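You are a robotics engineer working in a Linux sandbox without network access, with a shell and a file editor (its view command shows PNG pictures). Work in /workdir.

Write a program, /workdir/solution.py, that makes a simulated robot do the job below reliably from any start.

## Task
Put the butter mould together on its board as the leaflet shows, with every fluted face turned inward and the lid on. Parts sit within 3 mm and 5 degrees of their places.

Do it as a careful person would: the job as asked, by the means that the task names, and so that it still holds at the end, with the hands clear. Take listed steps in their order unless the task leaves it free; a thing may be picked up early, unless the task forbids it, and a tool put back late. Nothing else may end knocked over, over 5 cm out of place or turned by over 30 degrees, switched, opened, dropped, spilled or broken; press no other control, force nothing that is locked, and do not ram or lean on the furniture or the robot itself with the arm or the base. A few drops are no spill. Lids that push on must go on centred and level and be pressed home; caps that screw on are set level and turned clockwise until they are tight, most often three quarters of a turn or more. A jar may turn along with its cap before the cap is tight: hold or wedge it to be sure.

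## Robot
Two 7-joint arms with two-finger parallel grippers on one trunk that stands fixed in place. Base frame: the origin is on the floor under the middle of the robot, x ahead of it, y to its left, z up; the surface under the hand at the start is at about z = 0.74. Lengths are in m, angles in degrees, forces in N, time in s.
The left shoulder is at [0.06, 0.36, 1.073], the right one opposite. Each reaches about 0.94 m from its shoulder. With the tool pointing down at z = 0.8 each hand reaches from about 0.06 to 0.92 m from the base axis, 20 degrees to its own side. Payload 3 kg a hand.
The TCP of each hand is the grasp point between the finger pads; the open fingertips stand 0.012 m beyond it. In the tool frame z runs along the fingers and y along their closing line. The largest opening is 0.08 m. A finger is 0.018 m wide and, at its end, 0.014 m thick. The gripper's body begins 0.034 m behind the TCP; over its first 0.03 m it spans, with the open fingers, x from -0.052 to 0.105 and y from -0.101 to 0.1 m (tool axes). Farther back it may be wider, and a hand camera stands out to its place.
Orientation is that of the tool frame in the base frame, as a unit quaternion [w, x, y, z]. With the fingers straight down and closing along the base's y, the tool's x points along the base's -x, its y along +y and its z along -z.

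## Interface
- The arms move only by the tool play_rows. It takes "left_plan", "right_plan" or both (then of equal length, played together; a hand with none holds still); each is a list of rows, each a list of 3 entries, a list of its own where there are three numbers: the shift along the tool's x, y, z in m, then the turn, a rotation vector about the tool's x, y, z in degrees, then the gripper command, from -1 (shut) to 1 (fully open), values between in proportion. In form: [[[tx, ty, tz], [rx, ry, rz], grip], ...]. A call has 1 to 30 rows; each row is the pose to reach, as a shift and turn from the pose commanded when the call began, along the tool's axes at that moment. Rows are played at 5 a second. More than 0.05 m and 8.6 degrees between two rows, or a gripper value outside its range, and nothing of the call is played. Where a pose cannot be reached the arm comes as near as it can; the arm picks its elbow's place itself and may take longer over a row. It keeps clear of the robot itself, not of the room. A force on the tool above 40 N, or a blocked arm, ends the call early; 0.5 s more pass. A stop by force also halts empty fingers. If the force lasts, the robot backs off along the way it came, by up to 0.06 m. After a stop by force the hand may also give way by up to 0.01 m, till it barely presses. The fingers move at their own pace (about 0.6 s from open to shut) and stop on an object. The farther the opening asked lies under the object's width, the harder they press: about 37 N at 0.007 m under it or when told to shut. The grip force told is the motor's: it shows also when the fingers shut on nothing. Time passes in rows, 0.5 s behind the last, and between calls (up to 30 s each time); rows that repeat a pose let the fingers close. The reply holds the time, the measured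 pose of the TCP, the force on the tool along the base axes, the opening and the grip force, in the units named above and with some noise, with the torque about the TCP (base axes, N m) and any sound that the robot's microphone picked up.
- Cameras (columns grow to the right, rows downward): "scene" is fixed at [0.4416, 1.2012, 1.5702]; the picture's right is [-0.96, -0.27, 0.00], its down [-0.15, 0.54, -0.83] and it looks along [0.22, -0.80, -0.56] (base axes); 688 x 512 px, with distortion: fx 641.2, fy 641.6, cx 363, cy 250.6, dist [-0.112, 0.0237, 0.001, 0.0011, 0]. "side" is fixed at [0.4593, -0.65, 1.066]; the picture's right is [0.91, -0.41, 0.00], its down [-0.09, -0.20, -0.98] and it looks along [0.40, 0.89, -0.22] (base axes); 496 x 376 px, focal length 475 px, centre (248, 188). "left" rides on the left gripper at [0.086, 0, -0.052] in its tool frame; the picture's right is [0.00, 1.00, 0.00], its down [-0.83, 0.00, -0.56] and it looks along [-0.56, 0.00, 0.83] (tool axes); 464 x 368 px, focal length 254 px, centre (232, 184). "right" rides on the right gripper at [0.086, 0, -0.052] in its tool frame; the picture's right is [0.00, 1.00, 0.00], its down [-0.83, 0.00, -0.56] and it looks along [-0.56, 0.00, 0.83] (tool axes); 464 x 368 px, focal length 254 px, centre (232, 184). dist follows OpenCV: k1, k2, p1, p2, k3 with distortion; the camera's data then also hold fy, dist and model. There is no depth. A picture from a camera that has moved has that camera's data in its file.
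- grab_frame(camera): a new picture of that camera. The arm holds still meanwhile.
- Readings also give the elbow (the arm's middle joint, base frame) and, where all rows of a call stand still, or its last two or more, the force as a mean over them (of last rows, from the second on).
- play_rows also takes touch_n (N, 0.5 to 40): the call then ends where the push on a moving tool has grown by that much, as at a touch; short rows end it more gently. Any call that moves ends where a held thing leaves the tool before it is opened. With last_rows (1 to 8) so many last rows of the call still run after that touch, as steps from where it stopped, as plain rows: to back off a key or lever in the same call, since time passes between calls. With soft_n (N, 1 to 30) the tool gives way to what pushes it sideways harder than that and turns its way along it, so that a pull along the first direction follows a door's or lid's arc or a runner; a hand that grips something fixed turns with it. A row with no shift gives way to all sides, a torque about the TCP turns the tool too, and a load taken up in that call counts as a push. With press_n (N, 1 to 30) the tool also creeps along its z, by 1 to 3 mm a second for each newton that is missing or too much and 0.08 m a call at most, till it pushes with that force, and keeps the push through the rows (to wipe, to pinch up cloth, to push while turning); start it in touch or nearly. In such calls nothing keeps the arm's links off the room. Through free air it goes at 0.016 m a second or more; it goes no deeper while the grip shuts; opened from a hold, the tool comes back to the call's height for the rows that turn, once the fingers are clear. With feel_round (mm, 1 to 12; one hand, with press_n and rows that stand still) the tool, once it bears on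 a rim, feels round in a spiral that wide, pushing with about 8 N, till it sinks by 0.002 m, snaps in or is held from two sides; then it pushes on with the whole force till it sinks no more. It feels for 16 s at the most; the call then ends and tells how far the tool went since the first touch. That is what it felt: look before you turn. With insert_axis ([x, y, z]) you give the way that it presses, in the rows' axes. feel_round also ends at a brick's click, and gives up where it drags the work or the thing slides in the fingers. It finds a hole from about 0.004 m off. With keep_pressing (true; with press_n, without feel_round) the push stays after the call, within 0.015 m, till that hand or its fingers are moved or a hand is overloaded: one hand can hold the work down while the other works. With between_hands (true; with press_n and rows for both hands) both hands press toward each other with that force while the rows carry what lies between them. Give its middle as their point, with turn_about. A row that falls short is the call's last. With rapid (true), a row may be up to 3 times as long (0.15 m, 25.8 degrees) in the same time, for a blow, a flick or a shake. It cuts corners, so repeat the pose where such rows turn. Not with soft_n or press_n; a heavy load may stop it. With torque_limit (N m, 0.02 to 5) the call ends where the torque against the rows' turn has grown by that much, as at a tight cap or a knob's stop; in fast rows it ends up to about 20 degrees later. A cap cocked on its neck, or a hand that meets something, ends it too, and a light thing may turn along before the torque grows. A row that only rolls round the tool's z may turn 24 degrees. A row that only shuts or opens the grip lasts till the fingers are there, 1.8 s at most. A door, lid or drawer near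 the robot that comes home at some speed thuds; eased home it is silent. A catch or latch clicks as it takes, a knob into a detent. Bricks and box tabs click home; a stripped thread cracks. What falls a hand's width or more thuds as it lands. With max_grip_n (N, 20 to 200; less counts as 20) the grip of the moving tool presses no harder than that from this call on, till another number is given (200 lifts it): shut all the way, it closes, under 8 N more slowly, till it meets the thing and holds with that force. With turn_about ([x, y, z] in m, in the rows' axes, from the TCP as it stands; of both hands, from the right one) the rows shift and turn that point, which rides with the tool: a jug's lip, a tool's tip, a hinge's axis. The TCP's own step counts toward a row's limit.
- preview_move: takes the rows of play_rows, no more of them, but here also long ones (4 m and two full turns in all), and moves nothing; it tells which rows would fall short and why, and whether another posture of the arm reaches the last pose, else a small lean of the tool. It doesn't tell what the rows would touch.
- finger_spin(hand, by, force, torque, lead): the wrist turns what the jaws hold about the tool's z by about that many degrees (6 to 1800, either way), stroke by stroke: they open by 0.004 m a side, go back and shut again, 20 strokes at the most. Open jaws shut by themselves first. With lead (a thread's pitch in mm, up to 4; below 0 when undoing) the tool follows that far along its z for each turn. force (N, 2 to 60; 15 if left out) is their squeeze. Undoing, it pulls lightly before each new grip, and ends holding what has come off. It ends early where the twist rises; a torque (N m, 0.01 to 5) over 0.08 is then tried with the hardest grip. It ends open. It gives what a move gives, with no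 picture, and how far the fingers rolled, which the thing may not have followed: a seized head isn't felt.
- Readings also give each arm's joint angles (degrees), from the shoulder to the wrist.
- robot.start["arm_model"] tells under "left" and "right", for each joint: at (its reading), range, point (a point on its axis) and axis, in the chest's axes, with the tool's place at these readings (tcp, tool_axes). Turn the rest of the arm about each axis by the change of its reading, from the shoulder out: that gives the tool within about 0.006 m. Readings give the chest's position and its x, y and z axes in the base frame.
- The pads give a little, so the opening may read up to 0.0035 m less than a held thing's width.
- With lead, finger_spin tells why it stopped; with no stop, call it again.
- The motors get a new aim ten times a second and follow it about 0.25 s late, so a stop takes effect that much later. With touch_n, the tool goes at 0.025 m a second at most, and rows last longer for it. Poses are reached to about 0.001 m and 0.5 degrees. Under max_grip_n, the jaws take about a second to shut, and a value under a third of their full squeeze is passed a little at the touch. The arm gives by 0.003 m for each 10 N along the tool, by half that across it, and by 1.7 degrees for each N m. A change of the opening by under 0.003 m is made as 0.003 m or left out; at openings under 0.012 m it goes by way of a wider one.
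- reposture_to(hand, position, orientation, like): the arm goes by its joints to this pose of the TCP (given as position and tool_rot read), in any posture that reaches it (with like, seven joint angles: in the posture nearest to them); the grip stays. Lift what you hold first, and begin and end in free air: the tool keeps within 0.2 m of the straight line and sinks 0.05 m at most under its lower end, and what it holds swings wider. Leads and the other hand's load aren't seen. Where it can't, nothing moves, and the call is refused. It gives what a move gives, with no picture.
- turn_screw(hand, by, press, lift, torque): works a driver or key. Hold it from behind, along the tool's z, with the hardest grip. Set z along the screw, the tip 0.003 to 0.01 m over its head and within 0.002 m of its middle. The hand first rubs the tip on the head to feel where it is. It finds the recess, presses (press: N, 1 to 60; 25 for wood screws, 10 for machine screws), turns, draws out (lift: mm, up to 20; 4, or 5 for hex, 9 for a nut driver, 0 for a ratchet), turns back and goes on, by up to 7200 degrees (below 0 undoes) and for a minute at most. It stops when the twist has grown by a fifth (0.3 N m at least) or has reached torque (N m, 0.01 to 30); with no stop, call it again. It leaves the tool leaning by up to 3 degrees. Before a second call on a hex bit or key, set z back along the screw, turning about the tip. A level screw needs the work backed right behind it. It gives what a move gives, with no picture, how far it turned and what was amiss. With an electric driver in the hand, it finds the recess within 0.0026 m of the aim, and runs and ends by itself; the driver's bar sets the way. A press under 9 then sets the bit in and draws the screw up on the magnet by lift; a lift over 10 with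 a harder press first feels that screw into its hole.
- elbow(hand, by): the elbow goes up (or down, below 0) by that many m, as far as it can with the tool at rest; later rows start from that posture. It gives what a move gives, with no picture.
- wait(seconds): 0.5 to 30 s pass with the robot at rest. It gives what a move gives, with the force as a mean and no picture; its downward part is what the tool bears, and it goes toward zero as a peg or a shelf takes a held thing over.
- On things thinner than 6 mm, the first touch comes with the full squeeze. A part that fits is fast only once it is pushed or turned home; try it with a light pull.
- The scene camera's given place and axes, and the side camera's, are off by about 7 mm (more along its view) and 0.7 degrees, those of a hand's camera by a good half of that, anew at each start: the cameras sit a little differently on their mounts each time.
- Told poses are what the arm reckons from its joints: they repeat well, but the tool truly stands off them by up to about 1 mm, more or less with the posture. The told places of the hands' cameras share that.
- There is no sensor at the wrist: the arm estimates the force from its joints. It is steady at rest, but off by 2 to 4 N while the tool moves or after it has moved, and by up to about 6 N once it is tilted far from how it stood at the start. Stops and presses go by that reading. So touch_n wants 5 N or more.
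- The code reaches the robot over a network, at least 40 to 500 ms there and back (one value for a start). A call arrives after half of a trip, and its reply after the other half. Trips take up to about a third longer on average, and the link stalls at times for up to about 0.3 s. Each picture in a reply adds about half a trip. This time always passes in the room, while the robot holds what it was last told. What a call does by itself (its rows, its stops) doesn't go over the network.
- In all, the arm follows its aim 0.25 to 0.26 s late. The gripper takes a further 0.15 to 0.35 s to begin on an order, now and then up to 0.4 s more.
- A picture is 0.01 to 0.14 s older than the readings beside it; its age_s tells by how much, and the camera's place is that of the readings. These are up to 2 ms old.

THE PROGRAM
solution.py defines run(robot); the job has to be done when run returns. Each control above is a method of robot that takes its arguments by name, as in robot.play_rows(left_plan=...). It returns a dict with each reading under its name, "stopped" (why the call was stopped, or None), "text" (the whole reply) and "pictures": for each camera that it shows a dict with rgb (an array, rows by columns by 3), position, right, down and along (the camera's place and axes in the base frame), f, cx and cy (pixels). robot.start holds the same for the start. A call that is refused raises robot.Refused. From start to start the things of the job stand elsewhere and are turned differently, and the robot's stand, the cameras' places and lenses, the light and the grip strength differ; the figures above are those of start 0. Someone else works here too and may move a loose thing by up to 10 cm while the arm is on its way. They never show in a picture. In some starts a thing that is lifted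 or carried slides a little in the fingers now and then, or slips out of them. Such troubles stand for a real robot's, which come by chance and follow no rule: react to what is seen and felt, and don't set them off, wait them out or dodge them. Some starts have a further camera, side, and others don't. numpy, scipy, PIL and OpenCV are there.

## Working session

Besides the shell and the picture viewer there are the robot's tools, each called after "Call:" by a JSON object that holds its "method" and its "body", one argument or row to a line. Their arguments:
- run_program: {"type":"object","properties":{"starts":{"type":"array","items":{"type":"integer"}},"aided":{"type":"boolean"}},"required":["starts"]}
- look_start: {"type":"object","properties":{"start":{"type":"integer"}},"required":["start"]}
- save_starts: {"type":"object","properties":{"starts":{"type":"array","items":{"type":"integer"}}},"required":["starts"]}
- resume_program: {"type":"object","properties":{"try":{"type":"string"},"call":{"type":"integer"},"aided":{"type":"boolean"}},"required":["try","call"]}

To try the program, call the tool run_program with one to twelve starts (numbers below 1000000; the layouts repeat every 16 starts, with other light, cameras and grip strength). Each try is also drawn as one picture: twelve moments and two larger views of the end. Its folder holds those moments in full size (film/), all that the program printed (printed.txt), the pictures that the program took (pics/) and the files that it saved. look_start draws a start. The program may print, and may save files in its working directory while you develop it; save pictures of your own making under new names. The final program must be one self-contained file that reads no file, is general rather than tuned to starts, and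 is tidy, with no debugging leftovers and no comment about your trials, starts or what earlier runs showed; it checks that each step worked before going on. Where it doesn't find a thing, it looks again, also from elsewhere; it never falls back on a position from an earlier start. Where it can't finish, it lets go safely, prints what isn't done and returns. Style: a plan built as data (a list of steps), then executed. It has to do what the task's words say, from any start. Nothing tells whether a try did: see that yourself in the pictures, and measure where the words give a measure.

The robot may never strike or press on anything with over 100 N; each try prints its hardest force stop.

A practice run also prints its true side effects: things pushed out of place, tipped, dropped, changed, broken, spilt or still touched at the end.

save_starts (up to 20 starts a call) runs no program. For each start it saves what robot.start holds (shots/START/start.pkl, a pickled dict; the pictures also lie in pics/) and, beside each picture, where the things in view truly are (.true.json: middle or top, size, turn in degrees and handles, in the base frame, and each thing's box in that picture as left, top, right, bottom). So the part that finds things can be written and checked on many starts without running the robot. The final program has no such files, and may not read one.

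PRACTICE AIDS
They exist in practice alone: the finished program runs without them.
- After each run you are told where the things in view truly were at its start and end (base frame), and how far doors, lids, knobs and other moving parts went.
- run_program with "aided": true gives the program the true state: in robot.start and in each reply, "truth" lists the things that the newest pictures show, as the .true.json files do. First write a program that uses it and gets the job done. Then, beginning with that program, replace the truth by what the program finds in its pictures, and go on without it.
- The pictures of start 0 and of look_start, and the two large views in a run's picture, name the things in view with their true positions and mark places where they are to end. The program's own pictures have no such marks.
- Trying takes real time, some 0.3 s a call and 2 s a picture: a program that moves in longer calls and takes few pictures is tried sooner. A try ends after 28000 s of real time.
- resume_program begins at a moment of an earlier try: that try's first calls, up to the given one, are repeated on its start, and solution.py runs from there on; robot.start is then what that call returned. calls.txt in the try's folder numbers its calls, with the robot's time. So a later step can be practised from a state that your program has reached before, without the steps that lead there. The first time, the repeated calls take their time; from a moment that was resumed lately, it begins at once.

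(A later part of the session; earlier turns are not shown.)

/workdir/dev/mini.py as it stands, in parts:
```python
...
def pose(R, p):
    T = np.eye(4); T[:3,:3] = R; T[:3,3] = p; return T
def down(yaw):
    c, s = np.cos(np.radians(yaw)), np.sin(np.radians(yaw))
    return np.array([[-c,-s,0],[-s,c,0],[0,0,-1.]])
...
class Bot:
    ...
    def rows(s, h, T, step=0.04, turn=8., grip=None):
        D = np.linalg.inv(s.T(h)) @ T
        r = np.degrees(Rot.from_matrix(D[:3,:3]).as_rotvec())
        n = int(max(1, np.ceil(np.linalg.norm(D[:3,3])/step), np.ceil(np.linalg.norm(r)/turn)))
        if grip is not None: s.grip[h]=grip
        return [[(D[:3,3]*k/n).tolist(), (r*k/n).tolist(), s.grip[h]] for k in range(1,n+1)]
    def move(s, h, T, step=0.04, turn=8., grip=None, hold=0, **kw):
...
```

```bash
cd /workdir; grep -v "^right\|^chest\|elbow" runs/005_start7/printed.txt | cut -c1-260 | head -60; cat > dev/mont.py <<'E'
import pickle, cv2, numpy as np, sys
def mont(ims, name, cols=3, sc=1.3):
    ims=[cv2.resize(i,(int(464*sc),int(368*sc)),interpolation=cv2.INTER_CUBIC) for i in ims]
    while len(ims)%cols: ims.append(ims[0]*0)
    cv2.imwrite(name,np.vstack([np.hstack(ims[k:k+cols]) for k in range(0,len(ims),cols)])[...,::-1])
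if __name__=='__main__':
    S=pickle.load(open(sys.argv[1]+'/shots.pkl','rb'))
    mont([r['pictures'][c]['rgb'] for c,r in S],'dev/m.png')
E
python3 dev/mont.py runs/005_start7
```

```text
move right [ 0.55  -0.169  1.042] err mm [0.2 0.1 0.7] deg [-0.08 -0.23 -0.14] [6.3, -1.0, 0.1, 132.3, 66.5, 64.0, -124.0] [1.8, 0.6, -3.3] None [] 3.5
move left [0.55 0.1  0.95] err mm [-0.8  0.   0. ] deg [0.   0.11 0.  ] [12.4, 10.4, 15.8, 124.9, -4.0, 45.3, 30.8] [-0.2, -3.2, -0.2] None [] 5.8
move left [0.55 0.1  0.95] err mm [1.2 0.4 0.2] deg [-0.24 -0.08  0.  ] [4.4, 11.0, 23.9, 124.8, -6.2, 45.1, -57.7] [-0.9, -1.3, 1.2] None [] 9.7
move left [0.702 0.124 0.862] err mm [-1.5  0.2 -1. ] deg [ 0.4   0.1  -0.16] [6.2, 39.4, 16.4, 94.8, -13.7, 48.2, -55.6] [1.1, -2.4, 2.2] None [] 12.2
move left [0.702 0.124 0.782] err mm [ 0.7 -0.3  0.3] deg [-0.25  0.07  0.32] [7.8, 47.8, 14.1, 93.0, -16.4, 41.0, -54.5] [2.4, -2.1, -0.2] None [] 14.5
move left [0.702 0.124 0.782] err mm [0.2 0.1 0.2] deg [ 0.09 -0.24 -0.16] [7.5, 47.8, 14.4, 93.1, -15.9, 41.1, -54.4] [1.9, -1.9, -0.1] None [] 15.8
move left [0.702 0.124 0.782] err mm [-0.1  0.   0. ] deg [-0.16 -0.01 -0.16] [7.8, 47.7, 14.1, 93.2, -16.2, 40.8, -54.1] [1.9, -2.1, -0.2] None [] 18.0
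time: 18.0
left_position: [0.7019, 0.1235, 0.782]
left_tool_rot: [0.001, 0.668, 0.744, 0.001]
left_force: [1.9, -2.1, -0.2]
left_mean force: [1.93, -2.13, -0.07]
left_wrist_torque: [0.11, 0.35, -0.01]
left_width: 0.0118
left_grasp_force: 30.2
left_joint angles: [7.8, 47.7, 14.1, 93.2, -16.2, 40.8, -54.1]
left joints allow a turn about the tool's z of: [170.0, -210.0]
move left [0.702 0.124 0.902] err mm [ 0.2  0.1 -0.4] deg [0.06 0.41 0.16] [5.8, 35.8, 17.1, 94.4, -13.1, 52.0, -56.3] [0.8, -3.0, -0.2] None [] 20.3
move left [0.55 0.   0.97] err mm [-0.4  0.2  0.4] deg [0.34 0.23 0.  ] [26.3, 16.6, 10.5, 112.3, -3.4, 51.4, 38.5] [1.5, -1.3, 0.0] None [] 24.2
move left [0.702 0.124 0.902] err mm [1.  0.  1.5] deg [-0.34  0.31 -0.32] [5.9, 35.6, 16.9, 94.4, -12.9, 51.8, -55.9] [0.3, -1.9, 0.4] None [] 28.0
move left [0.702 0.124 0.792] err mm [-0.9 -0.8 -0.2] deg [ 0.09 -0.08 -0.  ] [7.5, 46.6, 14.5, 93.6, -15.7, 41.8, -54.6] [0.6, -1.6, -0.4] None [] 29.6
move left [0.702 0.124 0.777] err mm [ 0.6 -0.4  4.8] deg [ 0.09 -0.08 -0.  ] [7.7, 48.0, 14.3, 92.8, -15.9, 41.3, -54.6] [0.3, -1.5, 0.7] stopped in row 5 (left hand): the force on the tool changed by as much as was asked; the commanded pose now lies on the r
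time: 31.7
left_position: [0.7026, 0.1231, 0.7818]
left_tool_rot: [0.0, 0.669, 0.743, -0.001]
left_force: [0.3, -1.5, 0.7]
left_wrist_torque: [0.38, 0.02, 0.1]
left_width: 0.0118
left_grasp_force: 30.0
left_joint angles: [7.7, 48.0, 14.3, 92.8, -15.9, 41.3, -54.6]
left joints allow a turn about the tool's z of: [170.0, -210.0]
stopped in row 5 (left hand): the force on the tool changed by as much as was asked; the commanded pose now lies on the row's line, as far along as the tool got
move left [0.703 0.123 0.782] err mm [0.  0.1 0. ] deg [0.   0.   0.49] [7.6, 48.0, 14.3, 92.8, -16.0, 41.3, -55.0] [0.6, -1.6, 0.5] None [] 34.1
move left [0.702 0.124 0.882] err mm [-0.6  0.6 -0.4] deg [ 0.09 -0.08 -0.  ] [5.7, 37.3, 16.9, 95.1, -13.2, 49.7, -56.1] [1.2, -2.6, 0.4] None [] 35.6
move left [0.81  0.096 0.858] err mm [ 0.2 -0.4  1.2] deg [-0.17 -0.32 -0.3 ] [17.4, 63.9, 4.1, 48.9, -4.1, 66.9, 1.0] [-0.1, -1.8, 1.5] None [] 38.5
move left [0.81  0.096 0.778] err mm [-0.7  0.  -1.2] deg [0.02 0.11 0.15] [17.6, 73.8, 3.9, 42.8, -4.2, 63.6, 0.5] [1.2, -2.3, -0.1] None [] 40.5
move left [0.81  0.096 0.778] err mm [0.8 0.4 0.6] deg [0.   0.   0.15] [17.6, 74.1, 3.9, 42.0, -4.2, 64.0, 0.4] [1.0, -1.4, 0.1] None [] 42.7
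time: 42.7
left_position: [0.8108, 0.0969, 0.7786]
left_tool_rot: [0.0, 0.175, 0.985, 0.0]
left_force: [1.0, -1.4, 0.1]
left_mean force: [0.96, -1.76, 0.24]
left_wrist_torque: [0.27, 0.07, 0.12]
left_width: 0.027
left_grasp_force: 29.9
left_joint angles: [17.6, 74.1, 3.9, 42.0, -4.2, 64.0, 0.4]
left joints allow a turn about the tool's z of: [220.0, -120.0]
move left [0.81  0.096 0.898] err mm [ 0.1  0.4 -0.2] deg [ 0.02  0.11 -0.42] [17.4, 61.6, 4.2, 47.4, -3.8, 71.2, 0.9] [0.5, -3.0, -1.8] None [] 45.0
move left [ 0.55  -0.03   1.015] err mm [-0.8  1.1  0.5] deg [-0.06  0.1   0.  ] [41.3, 16.2, -3.1, 105.5, 1.1, 58.4, 95.7] [1.5, -1.7, -0.9] None [] 48.6
move left [ 0.55 -0.03  1.05] err mm [0.1 0.  0. ] deg [ 0.03  0.11 -0.09] [32.3, 14.6, 6.8, 102.6, -1.8, 63.0, 7.8] [0.8, -2.7, 0.8] None [] 52.5
move left [0.81  0.096 0.898] err mm [ 1.1 -1.9  0.2] deg [-0.13 -0.09  0.51] [19.3, 62.1, 0.4, 46.2, -0.4, 71.6, -0.9] [-0.4, -3.5, 0.1] stopped in row 10 (left hand): the held thing left the tool; the commanded pose is now the measured one [] 56.0
move left [0.81  0.096 0.788] err mm [-0.3  0.1 12.1] deg [ 0.06  0.34 -0.08] [19.2, 71.2, 0.4, 44.0, -0.5, 65.2, -0.5] [-1.3, -3.8, 2.8] stopped in row 4 (left hand): the force on the tool passed its limit at 40 N (the readings are from after the stop); the c
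move left [0.81  0.096 0.773] err mm [ 0.2  0.1 27.1] deg [-0.03  0.47 -0.08] [19.2, 71.5, 0.4, 43.4, -0.5, 65.5, -0.5] [-0.4, -3.4, 1.0] stopped in row 3 (left hand): the force on the tool changed by as much as was asked; the commanded pose now lies on the ro
move left [0.81  0.097 0.8  ] err mm [ 0.  -0.1  0.2] deg [ 0.  0. -0.] [19.2, 71.5, 0.4, 43.4, -0.5, 65.6, -0.5] [-0.1, -2.8, 0.0] None [] 61.5
move left [0.81  0.096 0.878] err mm [-0.1  0.3 -1.2] deg [0.13 0.09 0.04] [19.0, 62.7, 0.6, 48.3, -0.5, 69.0, -0.5] [1.1, -1.7, 0.9] None [] 62.8
{'stopped': None, 'text': 'left hand would fall short: row 1, 2, 3, 4 (row 1: the arm is stretched; short by 0.021 m and 0.0 degrees; no clear posture reaches the last pose from here)', 'left hand would fall short': 'row 1, 2, 3, 4 (row 1: the arm is stretched
```

View /workdir/dev/m.png

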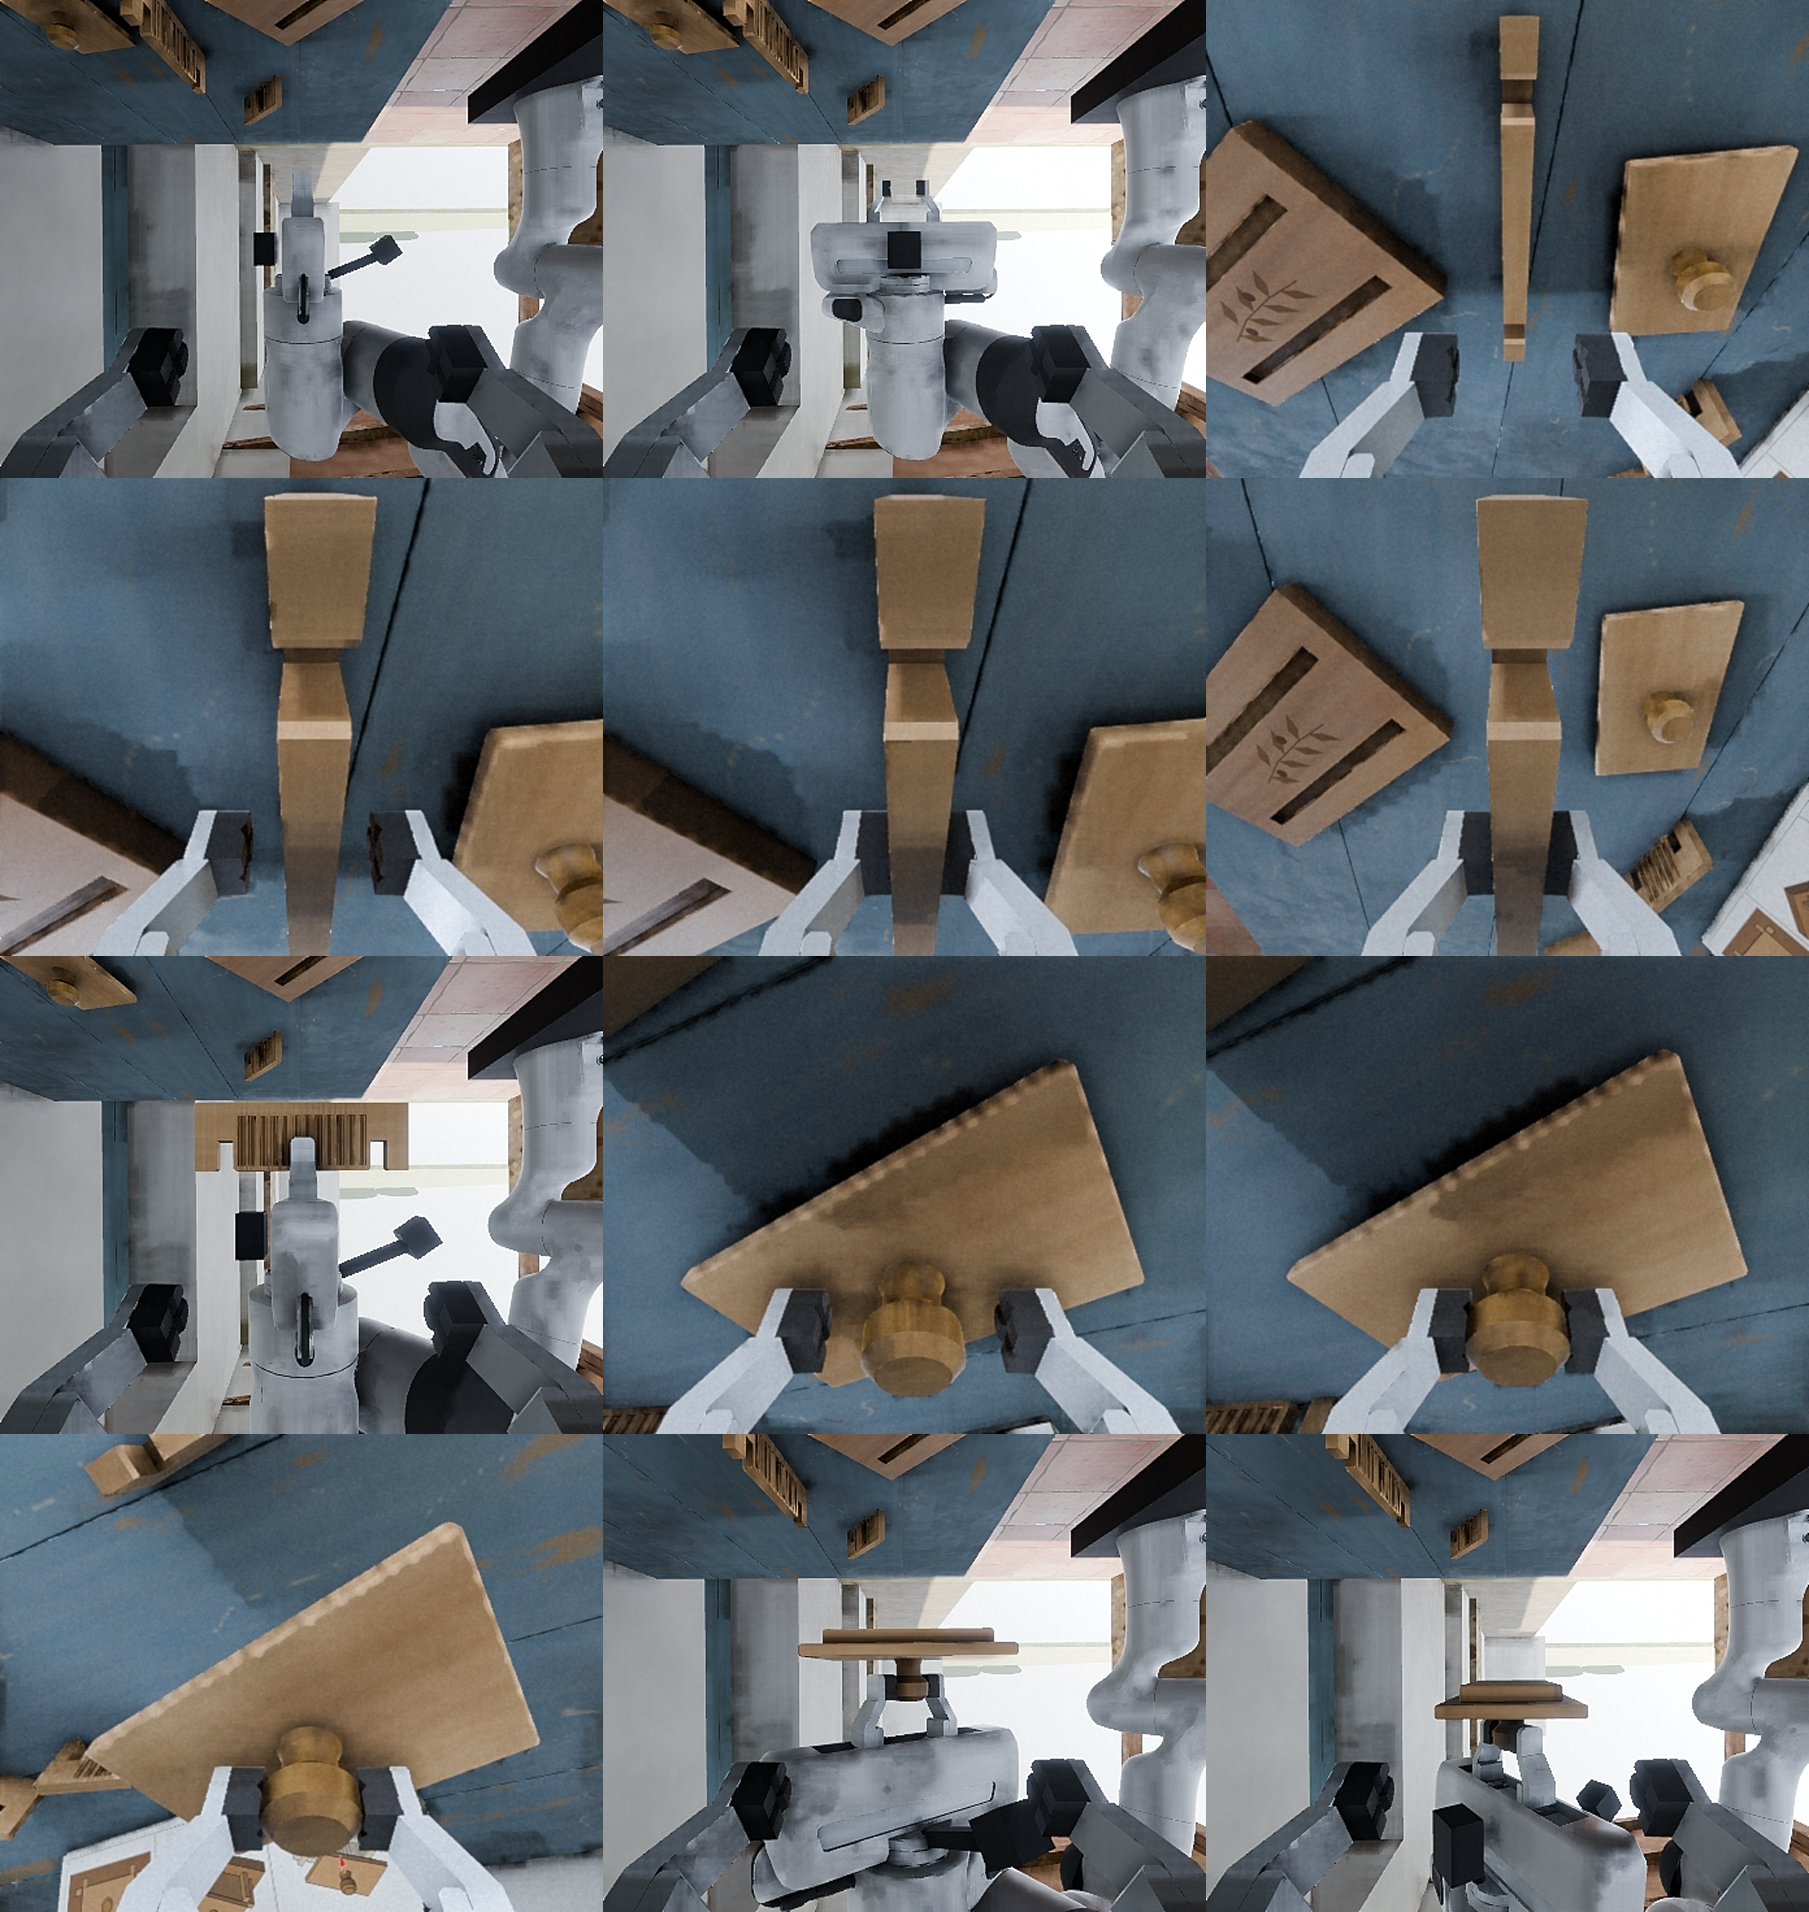

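```bash
cd /workdir; cat > dev/meas2.py <<'E'
import pickle, numpy as np, cv2, sys
from scipy.spatial.transform import Rotation as Rot
S=pickle.load(open('runs/005_start7/shots.pkl','rb'))
def rect(k,O,A,B,w,h,sc):
    c,r=S[k]; p=r['pictures'][c]
    a,b=np.meshgrid(np.arange(-w/2*sc,w/2*sc)/sc*1e-3,np.arange(-h/2*sc,h/2*sc)/sc*1e-3)
    X=np.array(O)+a.reshape(-1,1)*np.array(A)-b.reshape(-1,1)*np.array(B)
    Y=(X-p['position'])@np.stack([p['right'],p['down'],p['along']],1)
    u=(Y[:,:2]/Y[:,2:]*p['f']+[231.5,183.5]).astype(np.float32).reshape(*a.shape,2)
    im=cv2.remap(p['rgb'],u[...,0],u[...,1],cv2.INTER_CUBIC)
    o=im.copy()
    for t in range(-200,201,10):
        col=(255,0,0) if t%50==0 else (255,255,0)
        cv2.line(o,(int((w/2+t)*sc),0),(int((w/2+t)*sc),9999),col); cv2.line(o,(0,int((h/2+t)*sc)),(9999,int((h/2+t)*sc)),col)
    return (im*.75+o*.25).astype(np.uint8)
a=rect(6,np.array(S[6][1]['last']['left_position'])+[0,0,.05],[-1,0,0],[0,0,1],240,200,3.5)
b=rect(1,np.array(S[1][1]['last']['left_position'])+[0,0,.05],[-1,0,0],[0,0,1],240,200,3.5)
c=rect(10,np.array(S[10][1]['last']['left_position'])+[0,0,0],[-1,0,0],[0,0,1],160,100,5.25)
d=rect(10,np.array(S[10][1]['last']['left_position'])+[0,-.041,0],[-1,0,0],[0,0,1],160,100,5.25)
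cv2.imwrite('dev/r.png',np.vstack([np.hstack([a,b]),np.hstack([c,d])])[...,::-1])
E
python3 dev/meas2.py
```

```text
(no output)
```

View /workdir/dev/r.png

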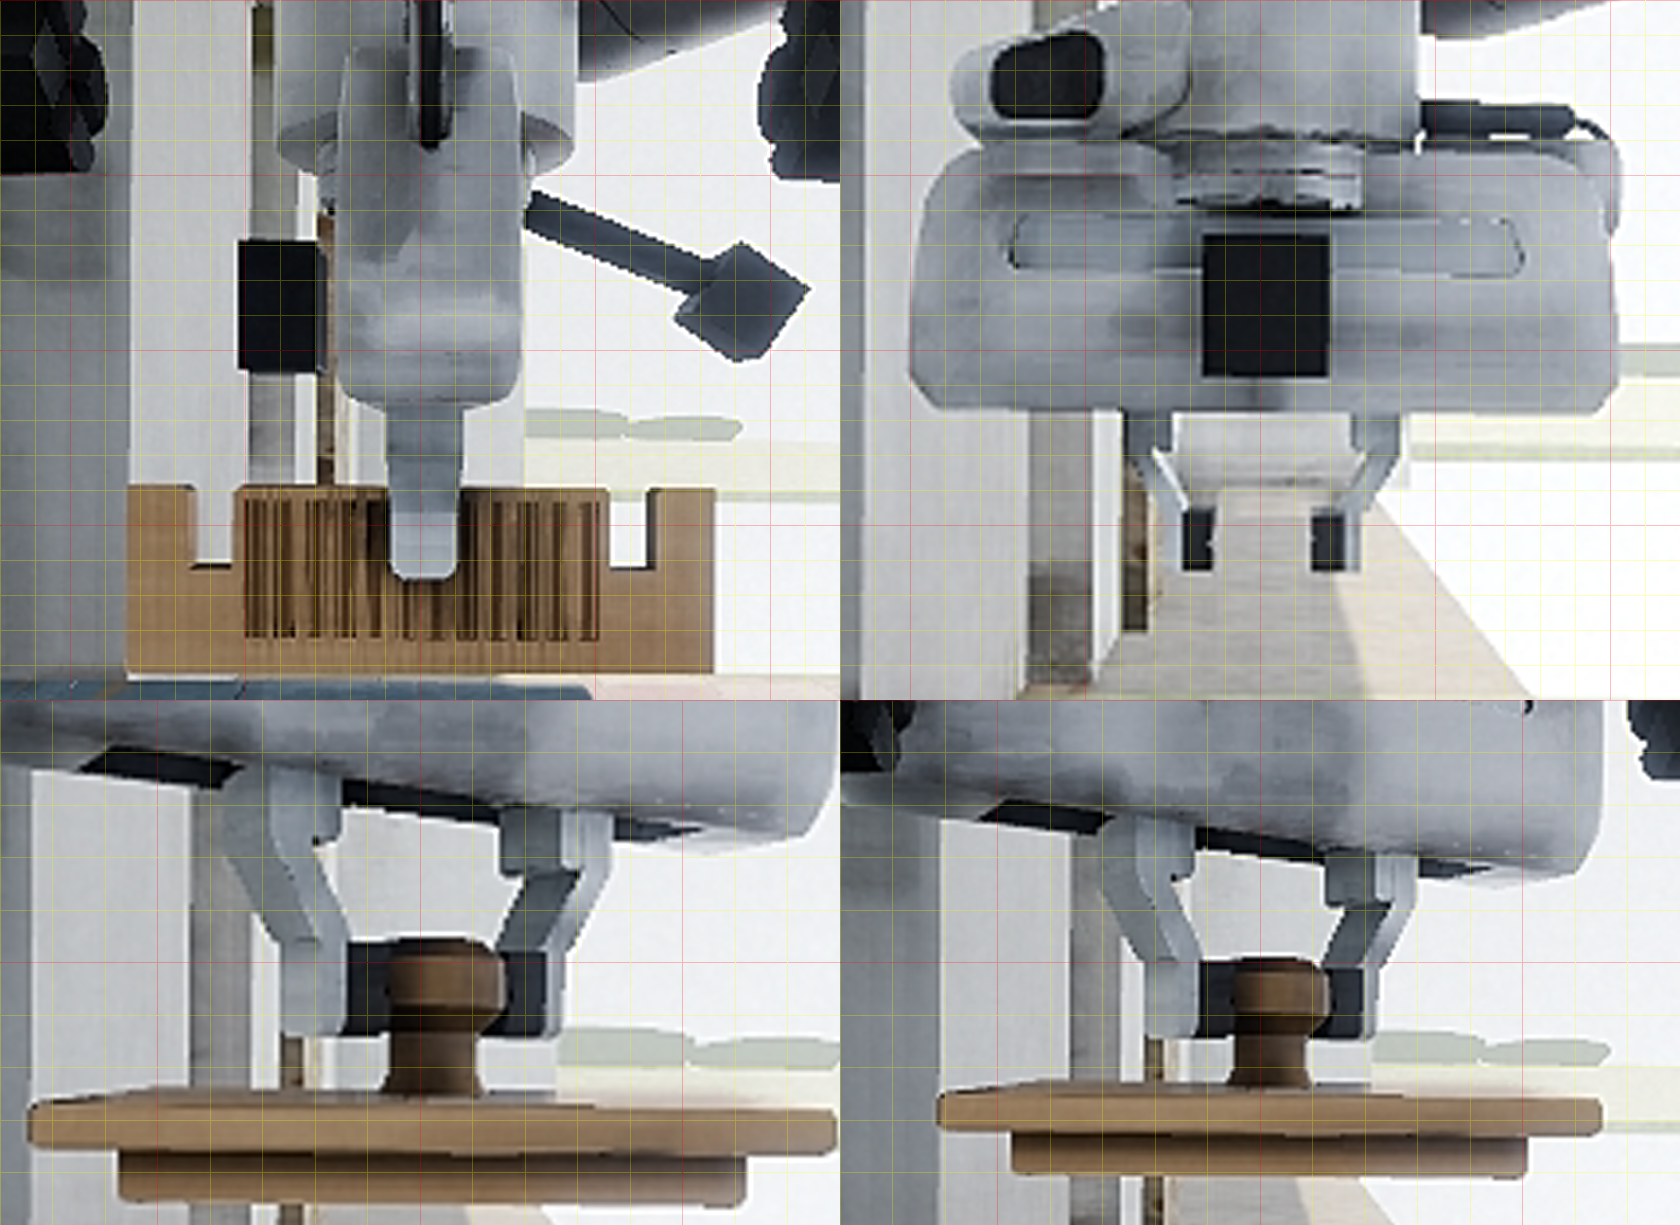

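```bash
cd /workdir; cat > dev/exp3.py <<'E'
def run(robot):
    b = Bot(robot); h='left'
    def err(T):
        M=b.T(h); return np.r_[(M-T)[:3,3]*1e3, np.degrees(Rot.from_matrix(M[:3,:3]@T[:3,:3].T).as_rotvec())].round(2)
    def play(rows,**k): b.last=robot.play_rows(left_plan=rows,**k)
    T=pose(down(-50),[0.7,0.1,0.9])
    b.move(h,T,hold=1)
    for i in range(3): play([[[0,0,0],[0,0,0],1]]); print('hold',err(T),b.last['time'])
    b.last=robot.wait(seconds=3); print('wait',err(T))
    for ax,st in ((1,.0004),(5,.2)):
        c=0
        for sg in [1]*6+[-1]*10:
            d=np.zeros(6); d[ax]=sg*st; c+=sg*st
            play([[d[:3].tolist(),d[3:].tolist(),1]]); print(ax,round(c,4),err(T))
    for T in (pose(down(30),[0.75,0.0,0.88]),pose(down(-120),[0.6,0.1,0.88])):
        b.move(h,T,hold=1)
        for i in range(6):
            play(b.rows(h,T)); print('corr',err(T))
        for i in range(5):
            T[2,3]-=.002
            play([[[0,0,.002],[0,0,0],1]]); print('down',err(T))
        for i in range(3):
            T[2,3]-=.005
            play([[[0,0,.0025],[0,0,0],1],[[0,0,.005],[0,0,0],1]],touch_n=6); print('touch',err(T),b.last['left_force'])
E
cat dev/mini.py dev/exp3.py > solution.py
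```

```text
(no output)
```

Call:
{"method": "run_program", "body": {
  "starts": [7]
}}

```text
start 7: the program ran to its end; ended at 82 s after 67 calls; force stops 0; side effects: none; picture: runs/006_start7/film.png
truly, at the start (base frame, m): mould board middle [0.54, 0.026, 0.75], turned 45.0 degrees; long mould side middle [0.702, 0.123, 0.767], turned -84.0 degrees; long mould side middle [0.857, -0.282, 0.767], turned 53.0 degrees; short mould end middle [0.882, -0.097, 0.764], turned -103.0 degrees; short mould end middle [0.617, 0.309, 0.764], turned 55.0 degrees; mould lid middle [0.81, 0.096, 0.764], turned -78.0 degrees
truly, at the end (base frame, m): mould board middle [0.54, 0.026, 0.75], turned 45.0 degrees; long mould side middle [0.702, 0.123, 0.767], turned -84.0 degrees; long mould side middle [0.857, -0.282, 0.767], turned 53.0 degrees; short mould end middle [0.882, -0.097, 0.764], turned -103.0 degrees; short mould end middle [0.617, 0.309, 0.764], turned 55.0 degrees; mould lid middle [0.81, 0.096, 0.764], turned -78.0 degrees
[-0.4  -0.1  -0.3   0.01 -0.26 -0.05]
1 -0.0008 [-0.4  -0.1  -0.3   0.06 -0.15 -0.05]
1 -0.0012 [-1.1  -1.   -0.1   0.06 -0.15 -0.05]
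1 -0.0016 [-1.1  -1.   -0.1   0.06 -0.15 -0.05]
5 0.2 [-1.   -1.   -0.1   0.01 -0.26 -0.05]
5 0.4 [-1.   -1.   -0.1   0.01 -0.26 -0.05]
5 0.6 [-1.1  -0.9  -0.1   0.16 -0.2  -0.57]
5 0.8 [-1.1  -0.9  -0.2   0.16 -0.2  -0.57]
5 1.0 [-1.1  -1.   -0.1   0.16 -0.2  -1.08]
5 1.2 [-1.1  -0.9  -0.2   0.16 -0.2  -1.08]
5 1.0 [-1.1  -0.9  -0.2   0.16 -0.2  -1.08]
5 0.8 [-1.1  -0.9  -0.2   0.16 -0.2  -1.08]
5 0.6 [-1.1  -0.9  -0.2   0.16 -0.2  -0.57]
5 0.4 [-1.1  -0.9  -0.2   0.16 -0.2  -0.57]
5 0.2 [-1.1  -0.9  -0.2   0.16 -0.2  -0.05]
5 0.0 [-1.1  -0.9  -0.2   0.16 -0.2  -0.05]
5 -0.2 [-1.1  -0.9  -0.2   0.16 -0.2  -0.05]
5 -0.4 [-1.1  -0.9  -0.2   0.16 -0.2   0.35]
5 -0.6 [-1.1  -0.9  -0.2   0.16 -0.2   0.35]
5 -0.8 [-1.1  -0.9  -0.3   0.16 -0.2   0.87]
move left [0.75 0.   0.88] err mm [-0.8  0.4  0. ] deg [-0.26  0.52  0.09] [28.4, 56.4, -1.5, 59.2, 1.8, 64.8, 56.7] [0.6, -1.1, 1.5] None [] 46.4
corr [-0.3  -0.3   0.1  -0.08 -0.14 -0.09]
corr [-0.2  -0.2   0.1   0.06 -0.22 -0.09]
corr [ 0.8  -0.1   0.5  -0.08 -0.14  0.38]
corr [-0.1   0.2  -0.8   0.19  0.17 -0.09]
corr [ 0.    0.6   0.1  -0.08 -0.14 -0.09]
corr [ 0.1  -0.8   0.4  -0.08 -0.14 -0.09]
down [-0.1  -1.    0.2  -0.08 -0.14 -0.09]
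down [ 0.   -1.    0.2  -0.08 -0.14 -0.09]
down [ 0.1  -0.9   0.5  -0.08 -0.14 -0.09]
down [ 0.   -0.9   0.3   0.06 -0.22 -0.09]
down [ 0.3  -1.2   0.3  -0.08 -0.14 -0.09]
touch [-0.1  -0.9   0.3  -0.08 -0.14 -0.09] [1.7, -1.8, 1.9]
touch [-0.1  -0.8   0.4  -0.08 -0.14 -0.09] [1.3, -1.7, 1.1]
touch [ 0.1  -0.9   0.6  -0.08 -0.14 -0.09] [1.2, -1.3, 0.8]
move left [0.6  0.1  0.88] err mm [-0.3  0.1  0.1] deg [-0.04 -0.16 -0.16] [-0.7, 26.4, 27.2, 116.2, -17.8, 41.4, -82.3] [1.8, -2.1, 0.9] None [] 66.9
corr [-0.4   0.   -0.1  -0.16  0.04  0.16]
corr [ 0.4   0.4   0.2   0.28  0.43 -0.25]
corr [-0.2  -0.7   0.1  -0.3  -0.17  0.26]
corr [ 0.5   0.1   0.2   0.31 -0.08 -0.25]
corr [ 0.5   0.2   0.2  -0.02  0.26  0.16]
corr [-1.1   0.1   0.3  -0.24 -0.27 -0.25]
down [-1.1   0.   -0.3  -0.24 -0.27 -0.25]
down [-1.1   0.   -0.3  -0.24 -0.27 -0.25]
down [-1.1   0.2  -0.4  -0.24 -0.27 -0.25]
down [-1.1   0.2  -0.3  -0.24 -0.27 -0.25]
down [-1.    0.2  -0.5  -0.24 -0.27 -0.25]
touch [-0.9   0.3   0.1  -0.24 -0.27 -0.25] [1.4, -1.1, 1.4]
touch [-0.6  -0.1  -0.7  -0.24 -0.27 -0.25] [1.3, -1.5, 0.6]
touch [-0.6   0.2  -0.4  -0.24 -0.27 -0.25] [0.9, -1.9, 1.1]
```

```bash
cd /workdir; cat runs/006_start7/printed.txt | cut -c1-150
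```

```text
move left [0.7 0.1 0.9] err mm [-0.6  0.8 -0.3] deg [-0.1   0.05  0.05] [12.0, 36.1, 12.1, 93.1, -9.2, 51.7, -22.7] [0.7, -1.8, 0.7] None [] 2.5
hold [-0.6   0.7  -0.2   0.01 -0.26 -0.05] 3.5
hold [-0.6   0.7  -0.2   0.01 -0.26 -0.05] 4.6
hold [-0.6   0.7  -0.2   0.06 -0.15 -0.05] 5.7
wait [-0.5   0.7  -0.2   0.06 -0.15 -0.05]
1 0.0004 [-0.6   0.7  -0.2   0.06 -0.15 -0.05]
1 0.0008 [ 0.1   0.8  -0.1   0.06 -0.15 -0.05]
1 0.0012 [ 0.1   0.7  -0.1   0.01 -0.26 -0.05]
1 0.0016 [ 0.8   1.4   0.    0.01 -0.26 -0.05]
1 0.002 [ 0.7   1.3   0.    0.01 -0.26 -0.05]
1 0.0024 [ 1.5   2.3   0.    0.01 -0.26 -0.05]
1 0.002 [ 0.8   1.2  -0.3   0.06 -0.15 -0.05]
1 0.0016 [ 0.9   1.3  -0.2   0.01 -0.26 -0.05]
1 0.0012 [ 0.9   1.3  -0.2   0.01 -0.26 -0.05]
1 0.0008 [ 0.1   0.5   0.    0.06 -0.15 -0.05]
1 0.0004 [ 0.2   0.6   0.    0.01 -0.26 -0.05]
1 0.0 [-0.5  -0.1  -0.4   0.06 -0.15 -0.05]
1 -0.0004 [-0.4  -0.1  -0.3   0.01 -0.26 -0.05]
1 -0.0008 [-0.4  -0.1  -0.3   0.06 -0.15 -0.05]
1 -0.0012 [-1.1  -1.   -0.1   0.06 -0.15 -0.05]
1 -0.0016 [-1.1  -1.   -0.1   0.06 -0.15 -0.05]
5 0.2 [-1.   -1.   -0.1   0.01 -0.26 -0.05]
5 0.4 [-1.   -1.   -0.1   0.01 -0.26 -0.05]
5 0.6 [-1.1  -0.9  -0.1   0.16 -0.2  -0.57]
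5 0.8 [-1.1  -0.9  -0.2   0.16 -0.2  -0.57]
5 1.0 [-1.1  -1.   -0.1   0.16 -0.2  -1.08]
5 1.2 [-1.1  -0.9  -0.2   0.16 -0.2  -1.08]
5 1.0 [-1.1  -0.9  -0.2   0.16 -0.2  -1.08]
5 0.8 [-1.1  -0.9  -0.2   0.16 -0.2  -1.08]
5 0.6 [-1.1  -0.9  -0.2   0.16 -0.2  -0.57]
5 0.4 [-1.1  -0.9  -0.2   0.16 -0.2  -0.57]
5 0.2 [-1.1  -0.9  -0.2   0.16 -0.2  -0.05]
5 0.0 [-1.1  -0.9  -0.2   0.16 -0.2  -0.05]
5 -0.2 [-1.1  -0.9  -0.2   0.16 -0.2  -0.05]
5 -0.4 [-1.1  -0.9  -0.2   0.16 -0.2   0.35]
5 -0.6 [-1.1  -0.9  -0.2   0.16 -0.2   0.35]
5 -0.8 [-1.1  -0.9  -0.3   0.16 -0.2   0.87]
move left [0.75 0.   0.88] err mm [-0.8  0.4  0. ] deg [-0.26  0.52  0.09] [28.4, 56.4, -1.5, 59.2, 1.8, 64.8, 56.7] [0.6, -1.1, 1.5] None [] 46.4
corr [-0.3  -0.3   0.1  -0.08 -0.14 -0.09]
corr [-0.2  -0.2   0.1   0.06 -0.22 -0.09]
corr [ 0.8  -0.1   0.5  -0.08 -0.14  0.38]
corr [-0.1   0.2  -0.8   0.19  0.17 -0.09]
corr [ 0.    0.6   0.1  -0.08 -0.14 -0.09]
corr [ 0.1  -0.8   0.4  -0.08 -0.14 -0.09]
down [-0.1  -1.    0.2  -0.08 -0.14 -0.09]
down [ 0.   -1.    0.2  -0.08 -0.14 -0.09]
down [ 0.1  -0.9   0.5  -0.08 -0.14 -0.09]
down [ 0.   -0.9   0.3   0.06 -0.22 -0.09]
down [ 0.3  -1.2   0.3  -0.08 -0.14 -0.09]
touch [-0.1  -0.9   0.3  -0.08 -0.14 -0.09] [1.7, -1.8, 1.9]
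touch [-0.1  -0.8   0.4  -0.08 -0.14 -0.09] [1.3, -1.7, 1.1]
touch [ 0.1  -0.9   0.6  -0.08 -0.14 -0.09] [1.2, -1.3, 0.8]
move left [0.6  0.1  0.88] err mm [-0.3  0.1  0.1] deg [-0.04 -0.16 -0.16] [-0.7, 26.4, 27.2, 116.2, -17.8, 41.4, -82.3] [1.8, -2.1, 0.9] None [] 66.9
corr [-0.4   0.   -0.1  -0.16  0.04  0.16]
corr [ 0.4   0.4   0.2   0.28  0.43 -0.25]
corr [-0.2  -0.7   0.1  -0.3  -0.17  0.26]
corr [ 0.5   0.1   0.2   0.31 -0.08 -0.25]
corr [ 0.5   0.2   0.2  -0.02  0.26  0.16]
corr [-1.1   0.1   0.3  -0.24 -0.27 -0.25]
down [-1.1   0.   -0.3  -0.24 -0.27 -0.25]
down [-1.1   0.   -0.3  -0.24 -0.27 -0.25]
down [-1.1   0.2  -0.4  -0.24 -0.27 -0.25]
down [-1.1   0.2  -0.3  -0.24 -0.27 -0.25]
down [-1.    0.2  -0.5  -0.24 -0.27 -0.25]
touch [-0.9   0.3   0.1  -0.24 -0.27 -0.25] [1.4, -1.1, 1.4]
touch [-0.6  -0.1  -0.7  -0.24 -0.27 -0.25] [1.3, -1.5, 0.6]
touch [-0.6   0.2  -0.4  -0.24 -0.27 -0.25] [0.9, -1.9, 1.1]
```

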